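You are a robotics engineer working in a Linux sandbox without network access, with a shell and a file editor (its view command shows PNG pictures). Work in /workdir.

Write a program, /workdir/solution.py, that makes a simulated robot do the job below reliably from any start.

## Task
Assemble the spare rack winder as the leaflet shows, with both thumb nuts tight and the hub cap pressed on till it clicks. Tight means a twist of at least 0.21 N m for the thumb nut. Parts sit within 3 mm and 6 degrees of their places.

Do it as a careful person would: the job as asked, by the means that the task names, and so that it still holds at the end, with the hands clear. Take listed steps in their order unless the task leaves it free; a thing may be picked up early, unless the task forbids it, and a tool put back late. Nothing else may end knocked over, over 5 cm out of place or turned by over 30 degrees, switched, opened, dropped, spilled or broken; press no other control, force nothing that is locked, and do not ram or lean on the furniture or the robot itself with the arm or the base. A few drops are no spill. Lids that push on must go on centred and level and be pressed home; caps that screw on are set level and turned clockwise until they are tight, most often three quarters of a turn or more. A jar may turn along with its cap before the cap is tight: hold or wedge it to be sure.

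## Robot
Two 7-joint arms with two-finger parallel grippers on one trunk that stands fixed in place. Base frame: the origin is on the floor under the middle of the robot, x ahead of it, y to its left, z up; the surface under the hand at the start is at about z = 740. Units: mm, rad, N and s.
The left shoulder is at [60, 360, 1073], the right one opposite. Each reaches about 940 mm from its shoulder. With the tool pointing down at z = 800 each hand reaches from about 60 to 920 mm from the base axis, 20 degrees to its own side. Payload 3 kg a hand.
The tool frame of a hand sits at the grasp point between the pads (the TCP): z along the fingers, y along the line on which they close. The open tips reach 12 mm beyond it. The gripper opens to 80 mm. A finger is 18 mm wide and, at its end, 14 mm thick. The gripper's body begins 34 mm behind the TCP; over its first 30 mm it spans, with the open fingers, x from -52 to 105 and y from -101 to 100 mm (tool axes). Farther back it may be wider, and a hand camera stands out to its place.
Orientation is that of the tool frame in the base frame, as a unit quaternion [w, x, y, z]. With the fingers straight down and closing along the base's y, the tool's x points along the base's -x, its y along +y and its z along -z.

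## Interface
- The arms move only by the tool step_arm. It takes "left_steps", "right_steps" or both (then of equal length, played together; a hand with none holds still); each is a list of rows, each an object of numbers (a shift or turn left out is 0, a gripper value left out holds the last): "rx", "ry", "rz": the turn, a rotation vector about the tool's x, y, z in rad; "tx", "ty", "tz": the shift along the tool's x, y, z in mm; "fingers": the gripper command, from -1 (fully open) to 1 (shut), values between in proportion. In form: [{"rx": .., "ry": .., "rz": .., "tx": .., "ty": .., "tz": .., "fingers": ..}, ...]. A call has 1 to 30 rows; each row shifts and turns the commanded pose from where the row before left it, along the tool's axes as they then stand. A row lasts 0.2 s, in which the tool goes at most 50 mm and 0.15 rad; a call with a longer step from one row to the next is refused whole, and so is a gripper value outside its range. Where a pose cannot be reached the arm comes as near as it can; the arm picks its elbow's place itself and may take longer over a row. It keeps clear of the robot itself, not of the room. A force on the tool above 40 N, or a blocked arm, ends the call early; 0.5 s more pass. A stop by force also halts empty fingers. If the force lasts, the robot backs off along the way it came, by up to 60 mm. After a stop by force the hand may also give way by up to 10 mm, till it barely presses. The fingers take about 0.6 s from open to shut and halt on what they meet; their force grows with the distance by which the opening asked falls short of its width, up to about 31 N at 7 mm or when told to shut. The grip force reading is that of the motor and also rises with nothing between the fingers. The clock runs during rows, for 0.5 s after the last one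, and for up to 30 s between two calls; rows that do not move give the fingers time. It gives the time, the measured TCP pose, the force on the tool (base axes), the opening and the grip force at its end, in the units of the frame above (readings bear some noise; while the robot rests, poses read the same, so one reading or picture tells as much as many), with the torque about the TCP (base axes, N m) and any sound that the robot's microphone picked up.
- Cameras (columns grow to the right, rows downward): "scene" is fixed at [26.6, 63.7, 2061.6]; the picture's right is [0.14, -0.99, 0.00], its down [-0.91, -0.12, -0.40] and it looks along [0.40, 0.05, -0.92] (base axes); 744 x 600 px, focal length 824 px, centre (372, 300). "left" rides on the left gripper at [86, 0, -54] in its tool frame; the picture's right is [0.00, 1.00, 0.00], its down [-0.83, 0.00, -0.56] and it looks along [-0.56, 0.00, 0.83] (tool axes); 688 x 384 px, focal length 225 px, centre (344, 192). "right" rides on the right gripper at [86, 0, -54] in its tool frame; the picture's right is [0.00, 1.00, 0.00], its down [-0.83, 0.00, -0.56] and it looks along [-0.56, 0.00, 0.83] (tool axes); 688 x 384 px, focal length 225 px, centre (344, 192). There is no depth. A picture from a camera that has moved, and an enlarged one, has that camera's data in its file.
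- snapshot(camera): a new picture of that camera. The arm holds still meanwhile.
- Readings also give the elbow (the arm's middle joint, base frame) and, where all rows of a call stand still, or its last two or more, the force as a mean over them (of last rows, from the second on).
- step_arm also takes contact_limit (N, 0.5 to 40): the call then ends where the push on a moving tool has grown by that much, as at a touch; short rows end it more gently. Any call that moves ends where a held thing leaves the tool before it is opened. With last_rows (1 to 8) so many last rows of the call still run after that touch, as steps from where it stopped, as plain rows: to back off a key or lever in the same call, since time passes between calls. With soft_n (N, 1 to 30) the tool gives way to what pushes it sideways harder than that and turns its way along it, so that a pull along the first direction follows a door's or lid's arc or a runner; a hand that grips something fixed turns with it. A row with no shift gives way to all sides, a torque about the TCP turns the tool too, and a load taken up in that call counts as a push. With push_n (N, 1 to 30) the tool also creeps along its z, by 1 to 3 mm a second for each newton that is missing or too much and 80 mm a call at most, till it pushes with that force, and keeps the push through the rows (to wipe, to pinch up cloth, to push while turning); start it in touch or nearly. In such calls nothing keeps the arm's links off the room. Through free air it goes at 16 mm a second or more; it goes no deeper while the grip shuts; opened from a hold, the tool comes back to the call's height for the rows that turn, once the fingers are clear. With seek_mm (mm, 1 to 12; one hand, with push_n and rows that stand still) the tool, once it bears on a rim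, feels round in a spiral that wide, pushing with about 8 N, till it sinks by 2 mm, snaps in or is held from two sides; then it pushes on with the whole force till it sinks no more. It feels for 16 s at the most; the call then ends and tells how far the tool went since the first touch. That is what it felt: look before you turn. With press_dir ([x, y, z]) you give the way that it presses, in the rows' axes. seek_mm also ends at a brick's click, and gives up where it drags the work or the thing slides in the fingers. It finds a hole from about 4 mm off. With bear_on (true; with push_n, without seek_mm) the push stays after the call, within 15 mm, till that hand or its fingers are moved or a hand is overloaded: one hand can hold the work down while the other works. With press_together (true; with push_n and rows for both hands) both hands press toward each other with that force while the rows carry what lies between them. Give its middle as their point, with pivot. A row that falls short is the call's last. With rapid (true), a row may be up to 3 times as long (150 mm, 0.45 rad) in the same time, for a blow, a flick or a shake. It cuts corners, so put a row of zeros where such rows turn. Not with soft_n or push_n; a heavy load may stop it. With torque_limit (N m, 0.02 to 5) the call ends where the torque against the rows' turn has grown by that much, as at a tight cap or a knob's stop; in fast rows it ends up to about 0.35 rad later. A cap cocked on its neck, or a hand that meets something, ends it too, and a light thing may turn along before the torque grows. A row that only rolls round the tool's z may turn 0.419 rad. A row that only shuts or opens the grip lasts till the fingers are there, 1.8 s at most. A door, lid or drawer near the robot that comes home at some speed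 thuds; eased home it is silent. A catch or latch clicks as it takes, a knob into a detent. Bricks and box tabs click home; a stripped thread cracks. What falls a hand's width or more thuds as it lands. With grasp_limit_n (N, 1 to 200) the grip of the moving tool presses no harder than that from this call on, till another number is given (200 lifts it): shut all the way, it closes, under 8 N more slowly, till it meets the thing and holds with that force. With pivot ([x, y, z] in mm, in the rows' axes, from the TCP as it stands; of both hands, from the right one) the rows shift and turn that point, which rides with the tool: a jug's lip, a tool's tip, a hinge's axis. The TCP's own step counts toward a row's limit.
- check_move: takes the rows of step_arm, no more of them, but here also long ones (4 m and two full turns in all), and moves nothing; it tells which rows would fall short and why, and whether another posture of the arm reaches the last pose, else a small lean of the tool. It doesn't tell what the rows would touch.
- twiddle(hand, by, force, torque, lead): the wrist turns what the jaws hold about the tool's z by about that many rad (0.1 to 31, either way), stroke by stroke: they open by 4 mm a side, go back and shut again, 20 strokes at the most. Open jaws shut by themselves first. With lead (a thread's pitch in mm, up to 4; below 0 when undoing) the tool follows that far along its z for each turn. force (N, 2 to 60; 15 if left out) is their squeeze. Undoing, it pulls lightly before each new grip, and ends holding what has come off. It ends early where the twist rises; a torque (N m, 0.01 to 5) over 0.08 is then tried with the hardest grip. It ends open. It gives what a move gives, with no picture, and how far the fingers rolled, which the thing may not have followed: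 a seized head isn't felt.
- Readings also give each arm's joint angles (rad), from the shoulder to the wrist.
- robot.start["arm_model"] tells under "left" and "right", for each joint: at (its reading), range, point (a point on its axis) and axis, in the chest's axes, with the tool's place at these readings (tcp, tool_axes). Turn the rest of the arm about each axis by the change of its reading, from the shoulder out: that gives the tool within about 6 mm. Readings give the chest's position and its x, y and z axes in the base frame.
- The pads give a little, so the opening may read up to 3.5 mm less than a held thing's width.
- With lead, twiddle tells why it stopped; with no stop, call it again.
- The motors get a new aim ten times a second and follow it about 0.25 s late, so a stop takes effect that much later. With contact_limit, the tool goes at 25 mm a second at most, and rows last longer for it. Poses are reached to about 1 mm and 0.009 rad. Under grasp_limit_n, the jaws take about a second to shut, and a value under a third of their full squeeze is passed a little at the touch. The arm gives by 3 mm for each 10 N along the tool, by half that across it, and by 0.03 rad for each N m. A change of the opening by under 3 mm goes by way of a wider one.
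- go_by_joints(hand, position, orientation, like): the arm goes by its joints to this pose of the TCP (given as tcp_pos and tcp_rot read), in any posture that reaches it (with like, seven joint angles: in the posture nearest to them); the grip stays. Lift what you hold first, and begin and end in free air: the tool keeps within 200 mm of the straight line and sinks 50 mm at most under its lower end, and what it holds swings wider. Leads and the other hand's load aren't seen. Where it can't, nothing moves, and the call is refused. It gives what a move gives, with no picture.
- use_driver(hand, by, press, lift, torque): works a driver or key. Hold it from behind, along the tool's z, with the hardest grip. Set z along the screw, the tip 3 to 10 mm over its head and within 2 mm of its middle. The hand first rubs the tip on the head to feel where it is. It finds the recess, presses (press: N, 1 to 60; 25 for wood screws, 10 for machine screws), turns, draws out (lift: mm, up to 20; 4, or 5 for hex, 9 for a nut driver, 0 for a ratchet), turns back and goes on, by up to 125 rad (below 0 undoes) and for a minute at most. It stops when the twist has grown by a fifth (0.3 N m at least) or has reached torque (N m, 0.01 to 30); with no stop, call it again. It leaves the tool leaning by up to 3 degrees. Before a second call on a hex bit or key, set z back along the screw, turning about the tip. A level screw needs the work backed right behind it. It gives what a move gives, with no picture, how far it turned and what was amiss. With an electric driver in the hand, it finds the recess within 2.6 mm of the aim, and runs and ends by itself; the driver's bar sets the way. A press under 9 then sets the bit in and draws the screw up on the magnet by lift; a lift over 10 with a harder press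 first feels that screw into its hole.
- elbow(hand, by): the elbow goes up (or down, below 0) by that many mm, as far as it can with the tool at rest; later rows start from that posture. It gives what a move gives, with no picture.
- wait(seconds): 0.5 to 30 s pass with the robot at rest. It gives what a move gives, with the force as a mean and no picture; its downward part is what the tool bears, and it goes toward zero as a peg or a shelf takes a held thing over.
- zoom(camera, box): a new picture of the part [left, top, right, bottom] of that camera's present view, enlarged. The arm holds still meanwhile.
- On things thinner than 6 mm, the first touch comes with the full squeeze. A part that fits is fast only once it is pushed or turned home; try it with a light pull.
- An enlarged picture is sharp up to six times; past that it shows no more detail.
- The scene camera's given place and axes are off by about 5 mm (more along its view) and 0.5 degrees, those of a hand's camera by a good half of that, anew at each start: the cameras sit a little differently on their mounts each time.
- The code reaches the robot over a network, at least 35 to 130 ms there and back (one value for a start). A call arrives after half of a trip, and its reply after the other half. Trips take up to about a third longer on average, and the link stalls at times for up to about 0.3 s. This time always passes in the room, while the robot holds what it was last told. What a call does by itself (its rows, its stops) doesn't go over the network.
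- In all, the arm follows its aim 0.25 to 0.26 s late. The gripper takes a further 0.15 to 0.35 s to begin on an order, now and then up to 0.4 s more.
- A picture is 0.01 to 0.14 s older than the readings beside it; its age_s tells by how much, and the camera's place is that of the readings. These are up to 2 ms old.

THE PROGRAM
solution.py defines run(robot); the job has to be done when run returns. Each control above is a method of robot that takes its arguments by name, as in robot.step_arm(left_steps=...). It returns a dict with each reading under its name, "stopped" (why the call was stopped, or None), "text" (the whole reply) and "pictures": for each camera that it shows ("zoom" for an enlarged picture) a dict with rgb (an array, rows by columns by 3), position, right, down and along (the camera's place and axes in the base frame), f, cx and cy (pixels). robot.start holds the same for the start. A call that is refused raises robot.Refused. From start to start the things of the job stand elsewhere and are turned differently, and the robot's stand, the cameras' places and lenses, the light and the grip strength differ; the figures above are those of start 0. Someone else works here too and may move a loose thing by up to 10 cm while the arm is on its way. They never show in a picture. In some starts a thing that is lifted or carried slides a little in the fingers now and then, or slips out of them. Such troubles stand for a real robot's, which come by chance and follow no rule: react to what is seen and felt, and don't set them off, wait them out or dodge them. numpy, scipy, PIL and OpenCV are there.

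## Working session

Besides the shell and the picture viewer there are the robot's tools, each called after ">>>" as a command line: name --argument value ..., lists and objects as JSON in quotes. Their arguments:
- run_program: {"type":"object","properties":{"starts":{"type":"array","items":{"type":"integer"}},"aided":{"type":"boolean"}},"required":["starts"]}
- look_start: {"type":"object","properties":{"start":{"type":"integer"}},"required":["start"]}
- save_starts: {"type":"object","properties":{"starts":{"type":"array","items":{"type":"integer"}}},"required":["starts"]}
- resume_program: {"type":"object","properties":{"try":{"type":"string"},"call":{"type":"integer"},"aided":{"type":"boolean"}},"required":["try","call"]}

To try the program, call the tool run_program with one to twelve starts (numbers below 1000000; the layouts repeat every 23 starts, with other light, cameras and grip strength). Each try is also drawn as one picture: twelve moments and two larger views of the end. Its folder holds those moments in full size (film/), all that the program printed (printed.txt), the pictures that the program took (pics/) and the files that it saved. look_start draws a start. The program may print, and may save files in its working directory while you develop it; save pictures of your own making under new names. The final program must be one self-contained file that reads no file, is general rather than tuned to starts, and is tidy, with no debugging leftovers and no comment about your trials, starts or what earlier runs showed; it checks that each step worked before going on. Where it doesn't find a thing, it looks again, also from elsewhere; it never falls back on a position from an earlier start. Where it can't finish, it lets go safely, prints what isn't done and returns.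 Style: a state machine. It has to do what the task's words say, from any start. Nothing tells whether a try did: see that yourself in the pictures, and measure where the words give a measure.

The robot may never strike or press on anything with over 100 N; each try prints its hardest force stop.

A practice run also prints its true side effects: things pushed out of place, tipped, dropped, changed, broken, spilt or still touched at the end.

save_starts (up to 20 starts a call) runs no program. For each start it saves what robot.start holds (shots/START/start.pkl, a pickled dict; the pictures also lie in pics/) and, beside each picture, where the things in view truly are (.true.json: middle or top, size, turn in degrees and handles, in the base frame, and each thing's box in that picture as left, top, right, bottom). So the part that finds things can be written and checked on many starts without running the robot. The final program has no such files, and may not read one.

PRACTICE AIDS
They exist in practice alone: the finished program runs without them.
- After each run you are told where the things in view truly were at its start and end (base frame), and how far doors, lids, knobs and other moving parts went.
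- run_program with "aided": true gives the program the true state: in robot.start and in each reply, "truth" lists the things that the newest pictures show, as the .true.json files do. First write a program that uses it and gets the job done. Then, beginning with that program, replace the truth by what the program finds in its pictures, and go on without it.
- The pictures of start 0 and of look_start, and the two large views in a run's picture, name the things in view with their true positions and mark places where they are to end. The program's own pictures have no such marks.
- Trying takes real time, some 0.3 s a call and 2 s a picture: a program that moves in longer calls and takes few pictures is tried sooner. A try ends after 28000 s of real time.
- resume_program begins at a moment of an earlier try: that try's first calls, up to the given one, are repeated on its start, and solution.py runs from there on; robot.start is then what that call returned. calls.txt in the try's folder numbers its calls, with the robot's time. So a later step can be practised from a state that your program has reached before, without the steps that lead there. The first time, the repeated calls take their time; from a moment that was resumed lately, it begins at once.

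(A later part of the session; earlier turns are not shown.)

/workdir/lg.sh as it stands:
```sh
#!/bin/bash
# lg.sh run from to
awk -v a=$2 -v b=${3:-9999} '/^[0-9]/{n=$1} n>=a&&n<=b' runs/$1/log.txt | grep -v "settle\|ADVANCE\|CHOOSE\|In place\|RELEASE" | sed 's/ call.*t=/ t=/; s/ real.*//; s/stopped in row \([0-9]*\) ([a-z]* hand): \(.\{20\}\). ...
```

>>> run_program --starts '[0,1,3,5,8,10,16,20]' --aided true

```text
start 0: the program ran to its end; ended at 1406 s after 707 calls; force stops 0; side effects: none; picture: runs/024_start0/film.png
truly, at the start (base frame, mm): wire drum middle [583.0, 420.0, 756.0], turned -90.0 degrees; wire drum middle [462.0, 91.0, 747.0], turned -70.0 degrees; large gear middle [438.0, 378.0, 749.0], turned 172.0 degrees; ratchet wheel middle [485.0, 225.0, 753.0], turned -115.0 degrees; small gear middle [667.0, 339.0, 759.0], turned 50.0 degrees; pawl middle [710.0, 68.0, 750.0], turned -88.0 degrees; spacer sleeve middle [500.0, -20.0, 764.0], turned 40.0 degrees; spacer sleeve middle [489.0, -82.0, 764.0], turned -28.0 degrees; cover plate middle [713.0, -190.0, 761.0], turned -90.0 degrees; crank handle middle [590.0, -113.0, 758.0], turned -101.0 degrees; thumb nut middle [773.0, 84.0, 747.0], turned 169.0 degrees; thumb nut middle [440.0, -170.0, 747.0], turned -66.0 degrees; hub cap middle [707.0, -63.0, 757.0], turned 68.0 degrees; beige parts board middle [643.0, -190.0, 755.0], turned -90.0 degrees; green parts board middle [643.0, 330.0, 744.0], turned -90.0 degrees; winder wall plate middle [618.0, 70.0, 792.0], turned -90.0 degrees
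truly, at the end (base frame, mm): wire drum middle [583.0, 420.0, 756.0], turned -90.0 degrees; wire drum middle [463.0, 98.0, 747.0], turned -73.0 degrees; large gear middle [438.0, 378.0, 749.0], turned 172.0 degrees; ratchet wheel middle [485.0, 225.0, 753.0], turned -115.0 degrees; small gear middle [667.0, 339.0, 759.0], turned 50.0 degrees; pawl middle [710.0, 68.0, 750.0], turned -88.0 degrees; spacer sleeve middle [618.0, 142.0, 772.0], turned 50.0 degrees; spacer sleeve middle [618.0, -2.0, 772.0], turned -13.0 degrees; cover plate middle [431.0, -58.0, 744.0], turned 90.0 degrees; crank handle middle [584.0, -99.0, 758.0], turned -101.0 degrees; thumb nut middle [773.0, 84.0, 747.0], turned 169.0 degrees; thumb nut middle [628.0, 166.0, 755.0], turned 8.0 degrees; hub cap middle [644.0, 11.0, 756.0], turned 104.0 degrees; red t-shirt middle [690.0, 574.0, 776.0]; yellow t-shirt middle [706.0, -434.0, 776.0]; white wash tub middle [698.0, 578.0, 762.0], turned 90.0 degrees
The cover plate is pushed to where it can be gripped.
end: left 3 states 189 calls 707 real 2435 cpu 486

start 1: the program ran to its end; ended at 1429 s after 697 calls; force stops 0; side effects: none; picture: runs/024_start1/film.png
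truly, at the start (base frame, mm): wire drum middle [426.0, 211.0, 747.0], turned 41.0 degrees; wire drum middle [743.0, 90.0, 747.0], turned -104.0 degrees; large gear middle [865.0, 330.0, 749.0], turned -20.0 degrees; ratchet wheel middle [494.0, 33.0, 753.0], turned 166.0 degrees; small gear middle [577.0, 207.0, 759.0], turned -5.0 degrees; pawl middle [391.0, 385.0, 750.0], turned 36.0 degrees; spacer sleeve middle [380.0, -226.0, 764.0], turned -119.0 degrees; spacer sleeve middle [835.0, -303.0, 764.0], turned -142.0 degrees; cover plate middle [713.0, -240.0, 761.0], turned -90.0 degrees; crank handle middle [756.0, -120.0, 755.0], turned 148.0 degrees; thumb nut middle [444.0, -241.0, 747.0], turned -98.0 degrees; thumb nut middle [516.0, 89.0, 747.0], turned 17.0 degrees; hub cap middle [579.0, -344.0, 757.0], turned 46.0 degrees; beige parts board middle [643.0, -240.0, 755.0], turned -90.0 degrees; green parts board middle [632.0, 274.0, 744.0], turned -91.0 degrees; winder wall plate middle [618.0, 20.0, 792.0], turned -90.0 degrees
truly, at the end (base frame, mm): wire drum middle [426.0, 211.0, 747.0], turned 41.0 degrees; wire drum middle [743.0, 90.0, 747.0], turned -104.0 degrees; large gear middle [865.0, 330.0, 749.0], turned -20.0 degrees; ratchet wheel middle [494.0, 33.0, 753.0], turned 166.0 degrees; small gear middle [577.0, 207.0, 759.0], turned -5.0 degrees; pawl middle [391.0, 385.0, 750.0], turned 36.0 degrees; spacer sleeve middle [622.0, 85.0, 772.0], turned -98.0 degrees; spacer sleeve middle [621.0, -60.0, 772.0], turned -130.0 degrees; cover plate middle [432.0, -39.0, 744.0], turned 90.0 degrees; crank handle middle [744.0, -120.0, 755.0], turned 121.0 degrees; thumb nut middle [444.0, -241.0, 747.0], turned -98.0 degrees; thumb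 nut middle [631.0, 111.0, 755.0], turned 84.0 degrees; hub cap middle [644.0, 11.0, 756.0], turned -45.0 degrees; red t-shirt middle [690.0, 524.0, 776.0]; yellow t-shirt middle [706.0, -484.0, 776.0]; blue wash tub middle [698.0, -488.0, 762.0], turned 90.0 degrees
The cover plate is pushed to where it can be gripped.
The cover plate did not go on.
The cover plate did not go on.
end: left 3 states 189 calls 697 real 2444 cpu 502

start 3: the program ran to its end; ended at 956 s after 370 calls; force stops 0; side effects: none; picture: runs/024_start3/film.png
truly, at the start (base frame, mm): wire drum middle [686.0, 320.0, 756.0], turned -143.0 degrees; wire drum middle [557.0, 305.0, 756.0], turned 87.0 degrees; large gear middle [687.0, 431.0, 758.0], turned -159.0 degrees; ratchet wheel middle [519.0, 478.0, 753.0], turned 88.0 degrees; small gear middle [489.0, 351.0, 750.0], turned 50.0 degrees; pawl middle [755.0, 353.0, 759.0], turned -36.0 degrees; spacer sleeve middle [662.0, -125.0, 773.0], turned -124.0 degrees; spacer sleeve middle [732.0, 47.0, 764.0], turned 17.0 degrees; cover plate middle [713.0, -140.0, 761.0], turned -90.0 degrees; crank handle middle [537.0, 105.0, 753.0], turned -119.0 degrees; thumb nut middle [721.0, 137.0, 747.0], turned -61.0 degrees; thumb nut middle [535.0, -18.0, 756.0], turned 58.0 degrees; hub cap middle [425.0, -177.0, 748.0], turned -103.0 degrees; green parts board middle [650.0, 373.0, 744.0], turned -89.0 degrees; beige parts board middle [643.0, -140.0, 755.0], turned -90.0 degrees; winder wall plate middle [618.0, 120.0, 792.0], turned -90.0 degrees
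truly, at the end (base frame, mm): wire drum middle [686.0, 320.0, 756.0], turned -143.0 degrees; wire drum middle [557.0, 305.0, 756.0], turned 87.0 degrees; large gear middle [687.0, 431.0, 758.0], turned -159.0 degrees; ratchet wheel middle [519.0, 478.0, 753.0], turned 88.0 degrees; small gear middle [489.0, 351.0, 750.0], turned 50.0 degrees; pawl middle [755.0, 353.0, 759.0], turned -36.0 degrees; spacer sleeve middle [619.0, 53.0, 772.0], turned -108.0 degrees; spacer sleeve middle [618.0, 197.0, 772.0], turned 6.0 degrees; cover plate middle [618.0, 124.0, 799.0], turned -89.0 degrees; crank handle middle [537.0, 107.0, 753.0], turned -119.0 degrees; thumb nut middle [721.0, 137.0, 747.0], turned -61.0 degrees; thumb nut middle [451.0, -17.0, 747.0], turned 74.0 degrees; hub cap middle [452.0, 160.0, 748.0], turned -96.0 degrees; red t-shirt middle [690.0, 624.0, 776.0]; green parts board middle [650.0, 373.0, 744.0], turned -89.0 degrees; yellow t-shirt middle [706.0, -384.0, 776.0]
The cover plate is pushed to where it can be gripped.
The cover plate is pushed to where it can be gripped.
The cover plate is pushed to where it can be gripped.
The cover plate is pushed to where it can be gripped.
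The cover plate is pushed to where it can be gripped.
The cover plate is pushed to where it can be gripped.
The cover plate is pushed to where it can be gripped.
The cover plate is pushed to where it can be gripped.
The fingers did not close on the cover plate.
The fingers did not close on the cover plate.
end: left 0 states 101 calls 370 real 1844 cpu 568

start 5: the program ran to its end; ended at 1387 s after 702 calls; force stops 1, the hardest at 40 N; side effects: none; picture: runs/024_start5/film.png
truly, at the start (base frame, mm): wire drum middle [463.0, 236.0, 747.0], turned -39.0 degrees; wire drum middle [478.0, 355.0, 747.0], turned -41.0 degrees; large gear middle [774.0, 383.0, 755.0], turned 149.0 degrees; ratchet wheel middle [466.0, 483.0, 753.0], turned 137.0 degrees; small gear middle [632.0, 260.0, 759.0], turned 58.0 degrees; pawl middle [746.0, 213.0, 759.0], turned 77.0 degrees; spacer sleeve middle [523.0, -291.0, 764.0], turned 134.0 degrees; spacer sleeve middle [648.0, -129.0, 773.0], turned 36.0 degrees; cover plate middle [713.0, -190.0, 761.0], turned -90.0 degrees; crank handle middle [541.0, 90.0, 750.0], turned 113.0 degrees; thumb nut middle [650.0, -221.0, 756.0], turned -171.0 degrees; thumb nut middle [508.0, -12.0, 747.0], turned 165.0 degrees; hub cap middle [466.0, -129.0, 748.0], turned 73.0 degrees; green parts board middle [643.0, 330.0, 744.0], turned -90.0 degrees; beige parts board middle [643.0, -190.0, 755.0], turned -90.0 degrees; red t-shirt middle [690.0, 574.0, 776.0]
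truly, at the end (base frame, mm): wire drum middle [463.0, 236.0, 747.0], turned -39.0 degrees; wire drum middle [478.0, 355.0, 747.0], turned -41.0 degrees; large gear middle [774.0, 383.0, 755.0], turned 149.0 degrees; ratchet wheel middle [466.0, 483.0, 753.0], turned 137.0 degrees; small gear middle [632.0, 260.0, 759.0], turned 58.0 degrees; pawl middle [746.0, 213.0, 759.0], turned 77.0 degrees; spacer sleeve middle [618.0, -1.0, 772.0], turned 149.0 degrees; spacer sleeve middle [618.0, 143.0, 772.0], turned 38.0 degrees; cover plate middle [451.0, -39.0, 744.0], turned 90.0 degrees; crank handle middle [541.0, 90.0, 750.0], turned 113.0 degrees; thumb nut middle [646.0, -207.0, 756.0], turned -170.0 degrees; thumb nut middle [646.0, 10.0, 755.0], turned 173.0 degrees; hub cap middle [591.0, 160.0, 756.0], turned 45.0 degrees; red t-shirt middle [690.0, 574.0, 776.0]; yellow t-shirt middle [706.0, -434.0, 776.0]; white wash tub middle [698.0, 578.0, 762.0], turned 90.0 degrees
The cover plate is pushed to where it can be gripped.
The cover plate does not show under the hand.
end: left 3 states 189 calls 702 real 2445 cpu 499

start 8: the program ran to its end; ended at 1423 s after 723 calls; force stops 0; side effects: none; picture: runs/024_start8/film.png
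truly, at the start (base frame, mm): wire drum middle [536.0, 196.0, 756.0], turned -10.0 degrees; wire drum middle [749.0, 189.0, 756.0], turned 12.0 degrees; large gear middle [734.0, 349.0, 758.0], turned 7.0 degrees; ratchet wheel middle [475.0, 94.0, 753.0], turned -144.0 degrees; small gear middle [739.0, -20.0, 750.0], turned -92.0 degrees; pawl middle [551.0, 293.0, 759.0], turned 108.0 degrees; spacer sleeve middle [517.0, -16.0, 764.0], turned 146.0 degrees; spacer sleeve middle [743.0, -61.0, 764.0], turned -169.0 degrees; cover plate middle [713.0, -240.0, 761.0], turned -90.0 degrees; crank handle middle [585.0, -332.0, 758.0], turned -165.0 degrees; thumb nut middle [601.0, -140.0, 756.0], turned 37.0 degrees; thumb nut middle [499.0, 34.0, 747.0], turned 175.0 degrees; hub cap middle [452.0, -164.0, 748.0], turned 30.0 degrees; green parts board middle [643.0, 280.0, 744.0], turned -90.0 degrees; beige parts board middle [643.0, -240.0, 755.0], turned -90.0 degrees; winder wall plate middle [618.0, 20.0, 792.0], turned -90.0 degrees
truly, at the end (base frame, mm): wire drum middle [536.0, 196.0, 756.0], turned -10.0 degrees; wire drum middle [749.0, 189.0, 756.0], turned 12.0 degrees; large gear middle [734.0, 349.0, 758.0], turned 7.0 degrees; ratchet wheel middle [475.0, 94.0, 753.0], turned -144.0 degrees; small gear middle [739.0, -20.0, 750.0], turned -92.0 degrees; pawl middle [551.0, 293.0, 759.0], turned 108.0 degrees; spacer sleeve middle [618.0, 92.0, 772.0], turned 144.0 degrees; spacer sleeve middle [618.0, -52.0, 772.0], turned -171.0 degrees; cover plate middle [430.0, -60.0, 744.0], turned 89.0 degrees; crank handle middle [583.0, -323.0, 758.0], turned -165.0 degrees; thumb nut middle [597.0, -131.0, 756.0], turned 37.0 degrees; thumb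 nut middle [643.0, 18.0, 755.0], turned 21.0 degrees; hub cap middle [597.0, 65.0, 756.0], turned 124.0 degrees; red t-shirt middle [690.0, 524.0, 776.0]; yellow t-shirt middle [706.0, -484.0, 776.0]; blue wash tub middle [698.0, -488.0, 762.0], turned 90.0 degrees
The cover plate is pushed to where it can be gripped.
The fingers did not close on the cover plate.
The cover plate does not show under the hand.
grasp: the right arm was stopped: stopped in row 4 (right hand): the held thing left the tool; the commanded pose is now the measured one
The cover plate has slipped out of the fingers.
carry: the left arm was stopped: stopped in row 8 (left hand): the held thing left the tool; the commanded pose is now the measured one
The cover plate has slipped out of the fingers.
carry: the right arm was stopped: stopped in row 8 (right hand): the held thing left the tool; the commanded pose is now the measured one
The cover plate has slipped out of the fingers.
let_go: the left arm was stopped: stopped in row 7 (left hand): the held thing left the tool; the commanded pose is now the measured one
end: left 3 states 189 calls 723 real 2413 cpu 477

start 10: the program ran to its end; ended at 695 s after 307 calls; force stops 0; side effects: none; picture: runs/024_start10/film.png
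truly, at the start (base frame, mm): wire drum middle [668.0, 216.0, 756.0], turned 113.0 degrees; wire drum middle [536.0, 201.0, 747.0], turned -135.0 degrees; large gear middle [599.0, 314.0, 749.0], turned -36.0 degrees; ratchet wheel middle [580.0, 55.0, 753.0], turned 150.0 degrees; small gear middle [617.0, 114.0, 750.0], turned 40.0 degrees; pawl middle [805.0, -24.0, 750.0], turned 165.0 degrees; spacer sleeve middle [590.0, -210.0, 764.0], turned 62.0 degrees; spacer sleeve middle [588.0, -368.0, 764.0], turned -151.0 degrees; cover plate middle [813.0, -240.0, 761.0], turned -90.0 degrees; crank handle middle [736.0, -235.0, 758.0], turned 177.0 degrees; thumb nut middle [593.0, -129.0, 747.0], turned 78.0 degrees; thumb nut middle [876.0, -277.0, 747.0], turned -117.0 degrees; hub cap middle [641.0, 20.0, 748.0], turned -44.0 degrees; beige parts board middle [743.0, -240.0, 755.0], turned -90.0 degrees; winder wall plate middle [718.0, 20.0, 792.0], turned -90.0 degrees; green parts board middle [743.0, 280.0, 744.0], turned -90.0 degrees
truly, at the end (base frame, mm): wire drum middle [668.0, 216.0, 756.0], turned 113.0 degrees; wire drum middle [536.0, 201.0, 747.0], turned -135.0 degrees; large gear middle [599.0, 314.0, 749.0], turned -36.0 degrees; ratchet wheel middle [580.0, 55.0, 753.0], turned 150.0 degrees; small gear middle [617.0, 114.0, 750.0], turned 40.0 degrees; pawl middle [490.0, 0.0, 750.0], turned 155.0 degrees; spacer sleeve middle [718.0, 93.0, 772.0], turned 75.0 degrees; spacer sleeve middle [718.0, -52.0, 772.0], turned -139.0 degrees; cover plate middle [719.0, 20.0, 799.0], turned -90.0 degrees; crank handle middle [726.0, -221.0, 758.0], turned 179.0 degrees; thumb nut middle [572.0, -38.0, 747.0], turned 99.0 degrees; thumb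 nut middle [876.0, -277.0, 747.0], turned -117.0 degrees; hub cap middle [533.0, -139.0, 748.0], turned -39.0 degrees
The pawl is moved to a free spot first.
The cover plate is pushed to where it can be gripped.
make_room: there is no way to take the thumb nut
end: left 0 states 89 calls 307 real 1156 cpu 196

start 16: the program ran to its end; ended at 508 s after 240 calls; force stops 0; side effects: none; picture: runs/024_start16/film.png
truly, at the start (base frame, mm): wire drum middle [619.0, 360.0, 756.0], turned 59.0 degrees; wire drum middle [521.0, 280.0, 753.0], turned -112.0 degrees; large gear middle [776.0, 329.0, 755.0], turned 150.0 degrees; ratchet wheel middle [750.0, 9.0, 753.0], turned -11.0 degrees; small gear middle [687.0, 343.0, 759.0], turned 142.0 degrees; pawl middle [769.0, 205.0, 750.0], turned 103.0 degrees; spacer sleeve middle [482.0, -215.0, 764.0], turned -39.0 degrees; spacer sleeve middle [703.0, -54.0, 764.0], turned -145.0 degrees; cover plate middle [713.0, -240.0, 761.0], turned -90.0 degrees; crank handle middle [700.0, 148.0, 754.0], turned 159.0 degrees; thumb nut middle [504.0, -34.0, 747.0], turned -164.0 degrees; thumb nut middle [460.0, -130.0, 747.0], turned 105.0 degrees; hub cap middle [535.0, -281.0, 757.0], turned -138.0 degrees; green parts board middle [643.0, 280.0, 744.0], turned -90.0 degrees; beige parts board middle [643.0, -240.0, 755.0], turned -90.0 degrees; winder wall plate middle [618.0, 20.0, 792.0], turned -90.0 degrees
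truly, at the end (base frame, mm): wire drum middle [619.0, 360.0, 756.0], turned 59.0 degrees; wire drum middle [521.0, 280.0, 753.0], turned -112.0 degrees; large gear middle [776.0, 329.0, 755.0], turned 150.0 degrees; ratchet wheel middle [750.0, 9.0, 753.0], turned -11.0 degrees; pawl middle [769.0, 205.0, 750.0], turned 103.0 degrees; spacer sleeve middle [618.0, -52.0, 772.0], turned -73.0 degrees; spacer sleeve middle [617.0, 92.0, 772.0], turned -134.0 degrees; cover plate middle [618.0, 20.0, 799.0], turned -90.0 degrees; crank handle middle [700.0, 148.0, 754.0], turned 159.0 degrees; thumb nut middle [504.0, -34.0, 747.0], turned -164.0 degrees; thumb nut middle [433.0, -99.0, 747.0], turned 46.0 degrees; hub cap middle [431.0, 21.0, 748.0], turned -114.0 degrees; red t-shirt middle [690.0, 524.0, 776.0]; yellow t-shirt middle [706.0, -484.0, 776.0]; white wash tub middle [698.0, 528.0, 762.0], turned 90.0 degrees; blue wash tub middle [698.0, -488.0, 762.0], turned 90.0 degrees
The cover plate is pushed to where it can be gripped.
The hub cap does not show under the hand.
end: left 0 states 72 calls 240 real 928 cpu 154

start 20: the program ran to its end; ended at 983 s after 411 calls; force stops 0; side effects: none; picture: runs/024_start20/film.png
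truly, at the start (base frame, mm): wire drum middle [536.0, 154.0, 756.0], turned 14.0 degrees; wire drum middle [640.0, 138.0, 756.0], turned 105.0 degrees; large gear middle [445.0, 250.0, 749.0], turned 144.0 degrees; ratchet wheel middle [818.0, 231.0, 753.0], turned -47.0 degrees; small gear middle [746.0, 133.0, 759.0], turned -9.0 degrees; pawl middle [700.0, 282.0, 759.0], turned -138.0 degrees; spacer sleeve middle [414.0, -192.0, 764.0], turned -115.0 degrees; spacer sleeve middle [466.0, -210.0, 764.0], turned -143.0 degrees; cover plate middle [713.0, -290.0, 761.0], turned -90.0 degrees; crank handle middle [504.0, 12.0, 749.0], turned 131.0 degrees; thumb nut middle [792.0, -331.0, 747.0], turned -30.0 degrees; thumb nut middle [523.0, -387.0, 749.0], turned -54.0 degrees; hub cap middle [573.0, -315.0, 757.0], turned 106.0 degrees; green parts board middle [643.0, 230.0, 744.0], turned -90.0 degrees; beige parts board middle [643.0, -290.0, 755.0], turned -90.0 degrees; red t-shirt middle [690.0, 474.0, 776.0]
truly, at the end (base frame, mm): wire drum middle [536.0, 154.0, 756.0], turned 14.0 degrees; wire drum middle [640.0, 138.0, 756.0], turned 105.0 degrees; large gear middle [445.0, 250.0, 749.0], turned 144.0 degrees; ratchet wheel middle [818.0, 231.0, 753.0], turned -47.0 degrees; small gear middle [746.0, 133.0, 759.0], turned -9.0 degrees; pawl middle [700.0, 282.0, 759.0], turned -138.0 degrees; spacer sleeve middle [618.0, 42.0, 772.0], turned -94.0 degrees; spacer sleeve middle [618.0, -101.0, 772.0], turned -111.0 degrees; cover plate middle [618.0, -29.0, 799.0], turned -90.0 degrees; crank handle middle [493.0, -35.0, 750.0], turned 160.0 degrees; thumb nut middle [432.0, 120.0, 747.0], turned 74.0 degrees; thumb nut middle [523.0, -387.0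, 749.0], turned -54.0 degrees; hub cap middle [439.0, -118.0, 750.0], turned -103.0 degrees; red t-shirt middle [690.0, 474.0, 776.0]; yellow t-shirt middle [706.0, -534.0, 776.0]; blue wash tub middle [698.0, -538.0, 762.0], turned 90.0 degrees
The cover plate is pushed to where it can be gripped.
The cover plate is pushed to where it can be gripped.
The cover plate is not where it seemed to be.
The cover plate is pushed to where it can be gripped.
make_room: there is no way to take the thumb nut
The hub cap is pushed to where it can be gripped.
The hub cap is pushed to where it can be gripped.
The hub cap is not where it seemed to be.
The hub cap is pushed to where it can be gripped.
end: left 0 states 102 calls 411 real 1616 cpu 324
```

```bash
cd /workdir; W=165 ./lg.sh 024_start0 38 72 | grep -v "^ *plate\|found"; echo; W=165 ./lg.sh 024_start16 38 72 | grep -v "^ *plate\|found"
```

```text
39 INSPECT [cover plate on the sleeves] t=304
 examine p153 cover plate [ 713. -189.8 757.5] t[ 0.2 -0. ] y-89.9 off 0.3 L1.11
40 PLAN [cover plate on the sleeves] t=316
 >> The cover plate is pushed to where it can be gripped.
41 INSPECT [cover plate on the sleeves] t=351
 examine p165 cover plate [ 698.8 -158.8 765.4] t180 y-89.0 off 35.9 L1.14
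42 PLAN [cover plate on the sleeves] t=357
 grasp right c48 lean-138 op60 h5 [ 698. -119. 767.] tilt42 tw15 st671 
43 GRASP [cover plate on the sleeves] t=357
 loose p168 [0.4 0.3] L1.15
44 CARRY [cover plate on the sleeves] t=378
 held p172 d [-0.6 -0. 1. ] r [0.6 0.1 0.5] L1.18 op43.7
 placing c132 [432. -2. 862.] tilt60 tw20 st356 part [431.9 9.3 824.2] t78 y89.9
45 SET_DOWN [cover plate on the sleeves] t=390
 held p176 d [0. 0.1 0.2] r [-0.5 0.1 -0.4] L0.64 op43.7
46 INSPECT [cover plate on the sleeves] t=397
 examine p184 cover plate [430.4 -12.4 747.2] t179 y-90.7 off 85.8 L1.05
47 PLAN [cover plate on the sleeves] t=406
 grasp right c52 lean180 op60 h4 [431. 42. 754.] tilt0 tw-3 st471 
48 GRASP [cover plate on the sleeves] t=406
 loose p187 [ 0.3 -0.3] L1.09
49 CARRY [cover plate on the sleeves] t=421
 held p193 d [ 0.3 0.1 -0.6] r [0. 1.5 0.2] L1.07 op43.5
 placing c204 [431. -5. 756.] tilt0 tw1 st437 part [431. -58.9 750.6] t178 y-90.0
50 SET_DOWN [cover plate on the sleeves] t=426
 held p196 d [-0. 0.1 -0. ] r [ 0.5 -0.1 -0. ] L1.03 op43.6
51 INSPECT [cover plate on the sleeves] t=431
 examine p203 cover plate [429.4 -63.4 747.9] t180 y90.3 off 4.5 L1.15
52 PLAN [cover plate on the sleeves] t=437
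 grasp right c49 lean180 op60 h11 [429. 9. 754.] tilt0 tw0 st446 
53 GRASP [cover plate on the sleeves] t=437
 loose p206 [ 0.3 -0.2] L1.24
54 CARRY [cover plate on the sleeves] t=459
 held p213 d [0.1 0.1 2.8] r [-0.1 -1.9 0.2] L1.15 op43.8
 placing c204 [431. 13. 760.] tilt0 tw-0 st449 part [431. -59.2 751.2] t178 y89.6
55 SET_DOWN [cover plate on the sleeves] t=464
 held p216 d [ 0.1 0.1 -0.1] r [ 0.8 -0.1 0.1] L1.16 op43.8
56 INSPECT [cover plate on the sleeves] t=469
 examine p223 cover plate [429.7 -59.4 748.2] t180 y89.5 off 2.9 L1.14
57 PLAN [cover plate on the sleeves] t=475
 grasp right c48 lean180 op60 h11 [430. 13. 754.] tilt0 tw-1 st450 
58 GRASP [cover plate on the sleeves] t=475
 loose p226 [ 0.5 -0.6] L1.22
59 CARRY [cover plate on the sleeves] t=497
 held p232 d [-0.5 0.1 1.4] r [ 0.2 -0.4 0.2] L1.13 op43.9
 placing c201 [431. 12. 756.] tilt0 tw-0 st449 part [431. -59. 748.8] t179 y89.7
60 SET_DOWN [cover plate on the sleeves] t=501
 held p235 d [ 0.1 0.1 -0.1] r [ 0.8 -0.1 0.1] L1.15 op43.9
61 INSPECT [cover plate on the sleeves] t=507
 examine p242 cover plate [430.7 -58.1 748.1] t180 y89.9 off 0.9 L1.14
62 PLAN [cover plate on the sleeves] t=512
 grasp right c48 lean180 op60 h11 [431. 14. 754.] tilt0 tw-0 st451 
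63 GRASP [cover plate on the sleeves] t=512
 loose p245 [ 0.1 -0.5] L1.23
64 CARRY [cover plate on the sleeves] t=533
 held p250 d [-0.5 -0.2 1.1] r [-0. -0.3 -0.1] L1.13 op43.8
 placing c201 [431. 13. 756.] tilt0 tw-0 st450 part [431. -59. 748.6] t180 y89.8
65 SET_DOWN [cover plate on the sleeves] t=538
 held p253 d [ 0.1 0.1 -0.1] r [ 0.8 -0.1 0.1] L1.13 op43.8
66 INSPECT [cover plate on the sleeves] t=544
 examine p260 cover plate [429.5 -58.4 748.3] t180 y89.8 off 0.7 L1.14
67 PLAN [cover plate on the sleeves] t=550
 grasp right c48 lean180 op60 h11 [430. 14. 754.] tilt0 tw-0 st450 
68 GRASP [cover plate on the sleeves] t=550
 loose p263 [ 0.1 -0.5] L1.22
69 CARRY [cover plate on the sleeves] t=572
 held p269 d [-0.7 -0.1 1.6] r [ 0. -0.3 0. ] L1.13 op43.9
 placing c200 [431. 12. 756.] tilt0 tw-0 st449 part [431. -59. 748.2] t180 y89.9
70 SET_DOWN [cover plate on the sleeves] t=576
 held p272 d [ 0.2 0.1 -0.1] r [ 0.9 -0.1 0.1] L1.15 op43.9
71 INSPECT [cover plate on the sleeves] t=581
 examine p279 cover plate [431.9 -59.9 748.1] t180 y90.3 off 0.6 L1.14
72 PLAN [cover plate on the sleeves] t=587
 grasp right c48 lean180 op60 h11 [432. 12. 754.] tilt0 tw0 st450 

39 INSPECT [cover plate on the sleeves] t=287
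 examine p142 cover plate [ 713.2 -239.6 757.2] t[-0. -0.1] y-90.0 off 1.2 L1.10
40 PLAN [cover plate on the sleeves] t=308
 >> The cover plate is pushed to where it can be gripped.
41 INSPECT [cover plate on the sleeves] t=345
 examine p154 cover plate [ 702.3 -204.5 756.3] t[-0.3 0.7] y-89.7 off 34.8 L0.88
42 PLAN [cover plate on the sleeves] t=350
 grasp right c4 lean0 op60 h0 [ 702. -204. 766.] tilt0 tw32 st580 
43 GRASP [cover plate on the sleeves] t=350
 loose p157 [-0.6 -0.1] L0.51
44 CARRY [cover plate on the sleeves] t=366
 held p162 d [ 9.3 -0.1 -0.5] r [-0.3 -0.4 0.2] L0.98 op43.8
 placing c16 [618. 29. 813.] tilt1 tw10 st595 part [618.3 20. 803.3] t[ 0. -0.] y-90.3
45 ALIGN [cover plate on the sleeves] t=371
 held p165 d [ 0.1 -0.1 -0.1] r [ 0.3 -0.2 -0. ] L1.01 op43.8
46 RELOCATE [cover plate on the sleeves] t=371
47 CARRY [cover plate on the sleeves] t=378
 held p172 d [-0.1 -0.1 0.2] r [0. 0.1 0. ] L0.95 op43.8
 placing c15 [618. 30. 813.] tilt1 tw10 st596 part [617.8 20.6 803.3] t[ 0. -0.] y-90.0
48 ALIGN [cover plate on the sleeves] t=382
 held p175 d [ 0.3 0.1 -0.2] r [ 0. -0.1 0. ] L1.01 op43.8
49 INSERT [cover plate on the sleeves] t=387
 at [ 0.8 -0.7 80.4] t[0.5 0. ] y-0.1 F [-0.3 0.5 -1.2]
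50 ALIGN [cover plate on the sleeves] t=389
 held p181 d [-0.3 0.1 0.1] r [-0.1 0.1 -0. ] L1.01 op43.8
51 INSERT [cover plate on the sleeves] t=392
 at [-0.3 0. 62.9] t[0.3 0. ] y-0.2 F [ 0.1 2.4 -2.7]
53 CHECK [cover plate on the sleeves] t=396
 mounted p188 [ 0.1 0. 54.9] t[0.4 0. ] y-0.2 L0.69
56 INSPECT [thumb nut to a free spot] t=398
 examine p193 thumb nut [642.7 18.4 748.1] t[-0.2 -0.9] y-60.8 off 1.0 L1.01
 examine p193 small gear [650.2 9.2 754.6] t82 y175.4 off 2.9 L0.45
57 PLAN [thumb nut to a free spot] t=404
 grasp right c68 lean24 op43 h0 [645. 18. 768.] tilt24 tw-77 st692 [20. -1. 0.]
58 GRASP [thumb nut to a free spot] t=404
 loose p197 [-0.4 -0.3] L1.01
59 CARRY [thumb nut to a free spot] t=432
 held p205 d [ 1. 0.1 -0.7] r [-0.4 0.2 0.1] L0.89 op27.0
 placing c5 [435. -99. 760.] tilt24 tw-74 st457 part [431. -98.9 740.1] t[ 0.1 -0.4] y-58.4
60 SET_DOWN [thumb nut to a free spot] t=438
 held p208 d [-0. 0. 0.1] r [-0. 0.6 0.2] L1.00 op26.9
 stop: r6 the force on the too [436.4 -99.3 760.7] [ 0.2 -0.2 1.2]
63 INSPECT [hub cap to a free spot] t=444
 examine p215 hub cap [589.1 111. 748.2] t[-0.9 -1.2] y3.0 off 0.5 L1.23
64 PLAN [hub cap to a free spot] t=450
 grasp right c28 lean18 op37 h0 [587. 112. 764.] tilt18 tw51 st619 [-8. 6. 0.]
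65 GRASP [hub cap to a free spot] t=450
 loose p218 [0. 0.] L0.00
 >> The hub cap does not show under the hand.
66 INSPECT [hub cap to a free spot] t=464
 examine p222 hub cap [589. 110.7 748.9] t[-0. -1.5] y-0.2 off 0.7 L1.29
67 PLAN [hub cap to a free spot] t=470
 grasp right c25 lean18 op37 h0 [588. 113. 764.] tilt18 tw29 st644 [-5.1 8.6 0. ]
68 GRASP [hub cap to a free spot] t=470
 loose p225 [ 0.3 -0.5] L1.03
69 CARRY [hub cap to a free spot] t=492
 held p233 d [ 0.8 -0.2 -0.6] r [ 0.4 -0. 0.2] L1.07 op19.8
 placing c8 [430. 23. 756.] tilt18 tw22 st478 part [431. 21.1 740.9] t[-0.1 -0.4] y-0.7
70 SET_DOWN [hub cap to a free spot] t=497
 held p236 d [-1.8 -0. 0.9] r [ 0.2 -2.4 -0. ] L1.11 op19.8
 stop: r6 the force on the too [429.9 21.6 756.4] [-0.9 0.3 -0.2]
72 FINISH [] t=502
 >> Not done: ratchet wheel on the shaft.
 >> Not done: pawl on the pin.
 >> Not done: wire drum on the axle.
 >> Not done: wire drum on the axle.
 >> Not done: large gear on the axle.
 >> Not done: small gear on the shaft.
 >> Not done: thumb nut on the left stud.
 >> Not done: thumb nut on the right stud.
 >> Not done: crank handle on the shaft.
 >> Not done: hub cap on the shaft.
```

```bash
cd /workdir && grep SCRIPT runs/024*/log.txt; W=150 ./lg.sh 024_start8 39 62 | grep -v "^ *plate\|found"; grep -B3 -A3 "left the tool" runs/024_start8/log.txt | cut -c1-150 | head -40; echo; W=150 ./lg.sh 024_start3 39 75 | grep -v "^ *plate\|found\|PLAN\|MAKE_R"; grep -B6 -A3 "the arm was stopped\|arm was stopped\|above 40\|stop:.* [-0-9. ]*[34][0-9]\.[0-9]*\]$" runs/024_start5/log.txt | cut -c1-180 | head -30
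```

```text
runs/024_start0/log.txt:    SCRIPT (-96, 8) (60, 27)
runs/024_start1/log.txt:    SCRIPT (-96, 8) (2, 24)
runs/024_start10/log.txt:    SCRIPT (-45, -20) (95, -16)
runs/024_start16/log.txt:    SCRIPT (2, 24) (-90, -28)
runs/024_start20/log.txt:    SCRIPT (50, 20) (-90, -28)
runs/024_start3/log.txt:    SCRIPT (95, -16) (-96, 8)
runs/024_start5/log.txt:    SCRIPT (60, 27) (-90, -28)
runs/024_start8/log.txt:    SCRIPT (2, 24) (-45, -20)
39 INSPECT [cover plate on the sleeves] t=280
 examine p141 cover plate [ 712.8 -240. 756.8] t[ 0.6 -0.1] y-90.1 off 0.2 L1.15
40 PLAN [cover plate on the sleeves] t=286
 >> The cover plate is pushed to where it can be gripped.
41 INSPECT [cover plate on the sleeves] t=324
 examine p152 cover plate [ 701. -205.1 756.6] t[0.5 0.5] y-89.8 off 36.2 L0.85
42 PLAN [cover plate on the sleeves] t=329
 grasp right c10 lean6 op60 h1 [ 701. -194. 767.] tilt6 tw29 st587 
43 GRASP [cover plate on the sleeves] t=329
 loose p155 [-0.2 0.2] L0.70
 stop: r9 the force on the too [ 700.6 -194.7 770. ] [ 0.1 -0.8 0.7]
 >> The fingers did not close on the cover plate.
44 INSPECT [cover plate on the sleeves] t=342
 examine p161 cover plate [ 701. -214.8 764.8] t180 y-89.5 off 9.7 L1.16
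45 PLAN [cover plate on the sleeves] t=346
 grasp right c42 lean-138 op60 h5 [ 701. -175. 766.] tilt42 tw18 st647 
46 GRASP [cover plate on the sleeves] t=346
 loose p164 [0.1 0.6] L1.24
47 CARRY [cover plate on the sleeves] t=367
 held p168 d [-0.3 -0.1 1. ] r [0.5 0.7 0.3] L1.19 op43.5
 placing c133 [432. 19. 864.] tilt60 tw18 st367 part [431.8 29.9 824.3] t78 y89.7
48 SET_DOWN [cover plate on the sleeves] t=378
 held p172 d [0.2 0. 0.1] r [-0.3 -0.3 -0.2] L0.69 op43.5
 stop: r6 the force on the too [431. 17.8 863.9] [-0.5 0. 0.3]
49 INSPECT [cover plate on the sleeves] t=386
 examine p180 cover plate [432.2 23.4 747.2] t178 y92.0 off 82.0 L0.79
50 PLAN [cover plate on the sleeves] t=394
 grasp right c52 lean180 op60 h9 [431. 60. 754.] tilt0 tw-1 st483 
51 GRASP [cover plate on the sleeves] t=394
 loose p183 [-0.1 -0. ] L0.81
52 CARRY [cover plate on the sleeves] t=409
 held p188 d [ 1.8 -0.3 -0.7] r [-0. -1.4 -0.1] L0.89 op43.7
 placing c203 [431. -1. 756.] tilt0 tw1 st440 part [431. -39.1 749.9] t179 y90.3
53 SET_DOWN [cover plate on the sleeves] t=414
 held p191 d [-0. 0. 0.] r [-0.2 -0.1 -0. ] L0.92 op43.7
54 INSPECT [cover plate on the sleeves] t=419
 examine p198 cover plate [431.5 -65.9 747.6] t180 y90.5 off 27.0 L0.82
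55 PLAN [cover plate on the sleeves] t=424
 grasp right c49 lean180 op60 h5 [ 432. -102. 754.] tilt0 tw11 st379 
56 GRASP [cover plate on the sleeves] t=424
 loose p201 [0.2 0. ] L0.43
 >> The cover plate does not show under the hand.
57 INSPECT [cover plate on the sleeves] t=438
 examine p205 cover plate [431.6 -84.6 747.8] t180 y90.6 off 18.8 L1.21
58 PLAN [cover plate on the sleeves] t=444
 grasp right c49 lean180 op60 h5 [ 432. -121. 754.] tilt0 tw13 st369 
59 GRASP [cover plate on the sleeves] t=444
 loose p208 [0.1 0.4] L0.94
60 CARRY [cover plate on the sleeves] t=465
 held p213 d [ 0.1 -0.2 0.1] r [ 0.1 -0.1 0.1] L0.80 op43.6
 placing c201 [431. -96. 754.] tilt0 tw10 st382 part [431. -59. 748.] t180 y89.9
61 SET_DOWN [cover plate on the sleeves] t=470
 held p216 d [ 0. -0. -0.1] r [-0.2 -0. 0. ] L0.81 op43.6
62 INSPECT [cover plate on the sleeves] t=475
 examine p223 cover plate [430.7 -59.3 747.8] t180 y90.1 off 0.6 L1.17
89 GRASP [cover plate on the sleeves] call 314 t=657 real 1261
    loose p316 [-0.2  0.1] L1.27
    settle 2 [ 0.1 -0.2 -1.2] 0.1
    stop: stopped in row 4 (right hand): the held thing left the tool; the commanded pose is now the measured one [430.8  13.4 793.4] [-0.2  0.   0.1]
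  >> grasp: the right arm was stopped: stopped in row 4 (right hand): the held thing left the tool; the commanded pose is now the measured one
90 RECOVER [cover plate on the sleeves] call 321 t=678 real 1276
  >> The cover plate has slipped out of the fingers.
91 CHOOSE [cover plate on the sleeves] call 323 t=681 real 1279
--
    settle 0 [ 0.  -0.5  0. ] 0.3
97 CARRY [cover plate on the sleeves] call 358 t=758 real 1399
    held p359 d [ 0.  -0.2  0.5] r [-0.2 -0.4 -0.2] L1.27 op43.9 1.3s
    stop: stopped in row 8 (left hand): the held thing left the tool; the commanded pose is now the measured one [431.4 -75.2 798.3] [ 0.6 -0.8 -0.9]
  >> carry: the left arm was stopped: stopped in row 8 (left hand): the held thing left the tool; the commanded pose is now the measured one
98 RECOVER [cover plate on the sleeves] call 361 t=762 real 1409
  >> The cover plate has slipped out of the fingers.
99 CHOOSE [cover plate on the sleeves] call 363 t=765 real 1412
--
    settle 1 [-0.2  0.2  0. ] 0.3
135 CARRY [cover plate on the sleeves] call 509 t=1048 real 1878
    held p510 d [ 0.4 -0.   0.1] r [-0.1 -0.1  0.1] L1.15 op43.9 1.2s
    stop: stopped in row 8 (right hand): the held thing left the tool; the commanded pose is now the measured one [411.4  73.4 802.8] [ 0.5  0.1 -1.4]
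  >> carry: the right arm was stopped: stopped in row 8 (right hand): the held thing left the tool; the commanded pose is now the measured one
136 RECOVER [cover plate on the sleeves] call 512 t=1052 real 1887
  >> The cover plate has slipped out of the fingers.
137 CHOOSE [cover plate on the sleeves] call 514 t=1055 real 1889
--
    settle 1 [ 0.3  0.1 -0.1] 0.2
188 LET_GO [cover plate on the sleeves] call 716 t=1409 real 2396
    held p717 d [ 0.1 -0.1  0.4] r [ 0.  -0.4  0.1] L1.27 op43.6 0.8s
    stop: stopped in row 7 (left hand): the held thing left the tool; the commanded pose is now the measured one [430.8 -95.  814.5] [ 0.5 -0.5 -0.5]
  >> let_go: the left arm was stopped: stopped in row 7 (left hand): the held thing left the tool; the commanded pose is now the measured one
189 FINISH [cover plate on the sleeves] call 719 t=1412 real 2402
    stop: stopped in row 13 (left hand): the force on the tool changed by as much as was asked; the commanded pose now l [431.4 -94.6 760.4] [ 0.3 -0.
  >> Not done: ratchet wheel on the shaft.

39 INSPECT [cover plate on the sleeves] t=291
 examine p147 cover plate [ 713.4 -139.3 756.9] t[-0.1 -0.2] y-89.9 off 0.7 L1.14
 >> The cover plate is pushed to where it can be gripped.
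41 INSPECT [cover plate on the sleeves] t=338
 examine p160 cover plate [ 669.4 -139.3 762.1] t168 y-90.0 off 27.2 L1.11
 >> The cover plate is pushed to where it can be gripped.
 stop: r11 the force on the too [ 669.5 -191.7 769.3] [-0.3 0.6 0. ]
44 INSPECT [cover plate on the sleeves] t=385
 examine p171 cover plate [668.6 -94.8 761.7] t167 y-89.2 off 4.5 L1.10
 >> The cover plate is pushed to where it can be gripped.
47 INSPECT [cover plate on the sleeves] t=434
 examine p183 cover plate [623.6 -73.3 761.9] t166 y-87.8 off 14.8 L1.04
 >> The cover plate is pushed to where it can be gripped.
 stop: r8 the force on the too [660.4 -73.9 769.2] [0.2 0.7 0. ]
50 INSPECT [cover plate on the sleeves] t=486
 examine p196 cover plate [623.6 -73. 762.3] t167 y-87.9 off 0.5 L1.08
 >> The cover plate is pushed to where it can be gripped.
 stop: r4 the force on the too [589. -94.1 765.4] [ 0.5 -0.7 0.2]
53 INSPECT [cover plate on the sleeves] t=532
 examine p208 cover plate [634.5 -69.9 761.8] t166 y-89.8 off 5.9 L1.15
 >> The cover plate is pushed to where it can be gripped.
 stop: r5 the force on the too [598. -69.5 783.2] [ 0.2 -0.2 1. ]
56 INSPECT [cover plate on the sleeves] t=575
 examine p217 cover plate [634.3 -70. 762.1] t165 y-89.7 off 0.4 L1.07
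 >> The cover plate is pushed to where it can be gripped.
 stop: r7 the force on the too [671.8 -68.6 769. ] [-0.4 0.5 0.7]
59 INSPECT [cover plate on the sleeves] t=619
 examine p227 cover plate [634.7 -70. 761.8] t167 y-89.8 off 0.4 L1.06
 >> The cover plate is pushed to where it can be gripped.
 stop: r14 the force on the too [619.4 -97.6 764.3] [ 0.3 1. -0.7]
62 INSPECT [cover plate on the sleeves] t=667
 examine p239 cover plate [649.4 -51.8 764.3] t174 y-84.0 off 31.4 L1.07
 grasp left c38 lean156 op60 h10 [ 655. -103. 766.] tilt24 tw-6 st626 
64 GRASP [cover plate on the sleeves] t=672
 loose p242 [ 0.1 -0.9] L0.54
65 CARRY [cover plate on the sleeves] t=697
 held p248 d [ 2. -0.8 3.2] r [-0.6 -8.3 -0.8] L0.94 op43.7
 placing c220 [443. -72. 775.] tilt60 tw-11 st605 part [449.1 -62.3 825.4] t104 y-121.5
66 SET_DOWN [cover plate on the sleeves] t=706
 held p252 d [ 0.3 -0. -0.2] r [-0.2 -0.3 0. ] L0.99 op43.7
67 INSPECT [cover plate on the sleeves] t=713
 examine p260 cover plate [439.4 -54.2 748.2] t172 y-126.5 off 80.6 L0.57
 examine p262 cover plate [457.2 -30.1 752.4] t173 y-126.7 off 30.1 L0.75
 grasp left c37 lean156 op60 h5 [480. 0. 758.] tilt17 tw-48 st476 
69 GRASP [cover plate on the sleeves] t=729
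 loose p266 [-0. 0.2] L0.67
 stop: r7 the force on the too [479.9 -0.3 763.2] [0.1 0.7 0.3]
 >> The fingers did not close on the cover plate.
70 INSPECT [cover plate on the sleeves] t=756
 examine p273 cover plate [457.2 -30. 752.4] t174 y-126.8 off 0.1 L0.69
 examine p275 cover plate [473.6 -8.1 755.6] t174 y-126.8 off 27.5 L0.77
 grasp left c40 lean-150 op60 h6 [482. 4. 758.] tilt36 tw-29 st504 
72 GRASP [cover plate on the sleeves] t=770
 loose p278 [ 0.5 -0.2] L0.93
 stop: r8 the force on the too [482.7 4. 763.8] [ 0.5 -0.3 0.2]
 >> The fingers did not close on the cover plate.
73 INSPECT [cover plate on the sleeves] t=795
 examine p285 cover plate [485. 7.6 749.4] t[-3.4 -5.4] y-126.8 off 18.6 L1.17
 grasp right c13 lean6 op60 h0 [485. 7. 759.] tilt1 tw-32 st483 
75 GRASP [cover plate on the sleeves] t=811
 loose p289 [ 0.5 -0. ] L1.25
 stop: r7 the force on the too [485.6 7.9 761.6] [-0.6 -0.5 0.8]
```

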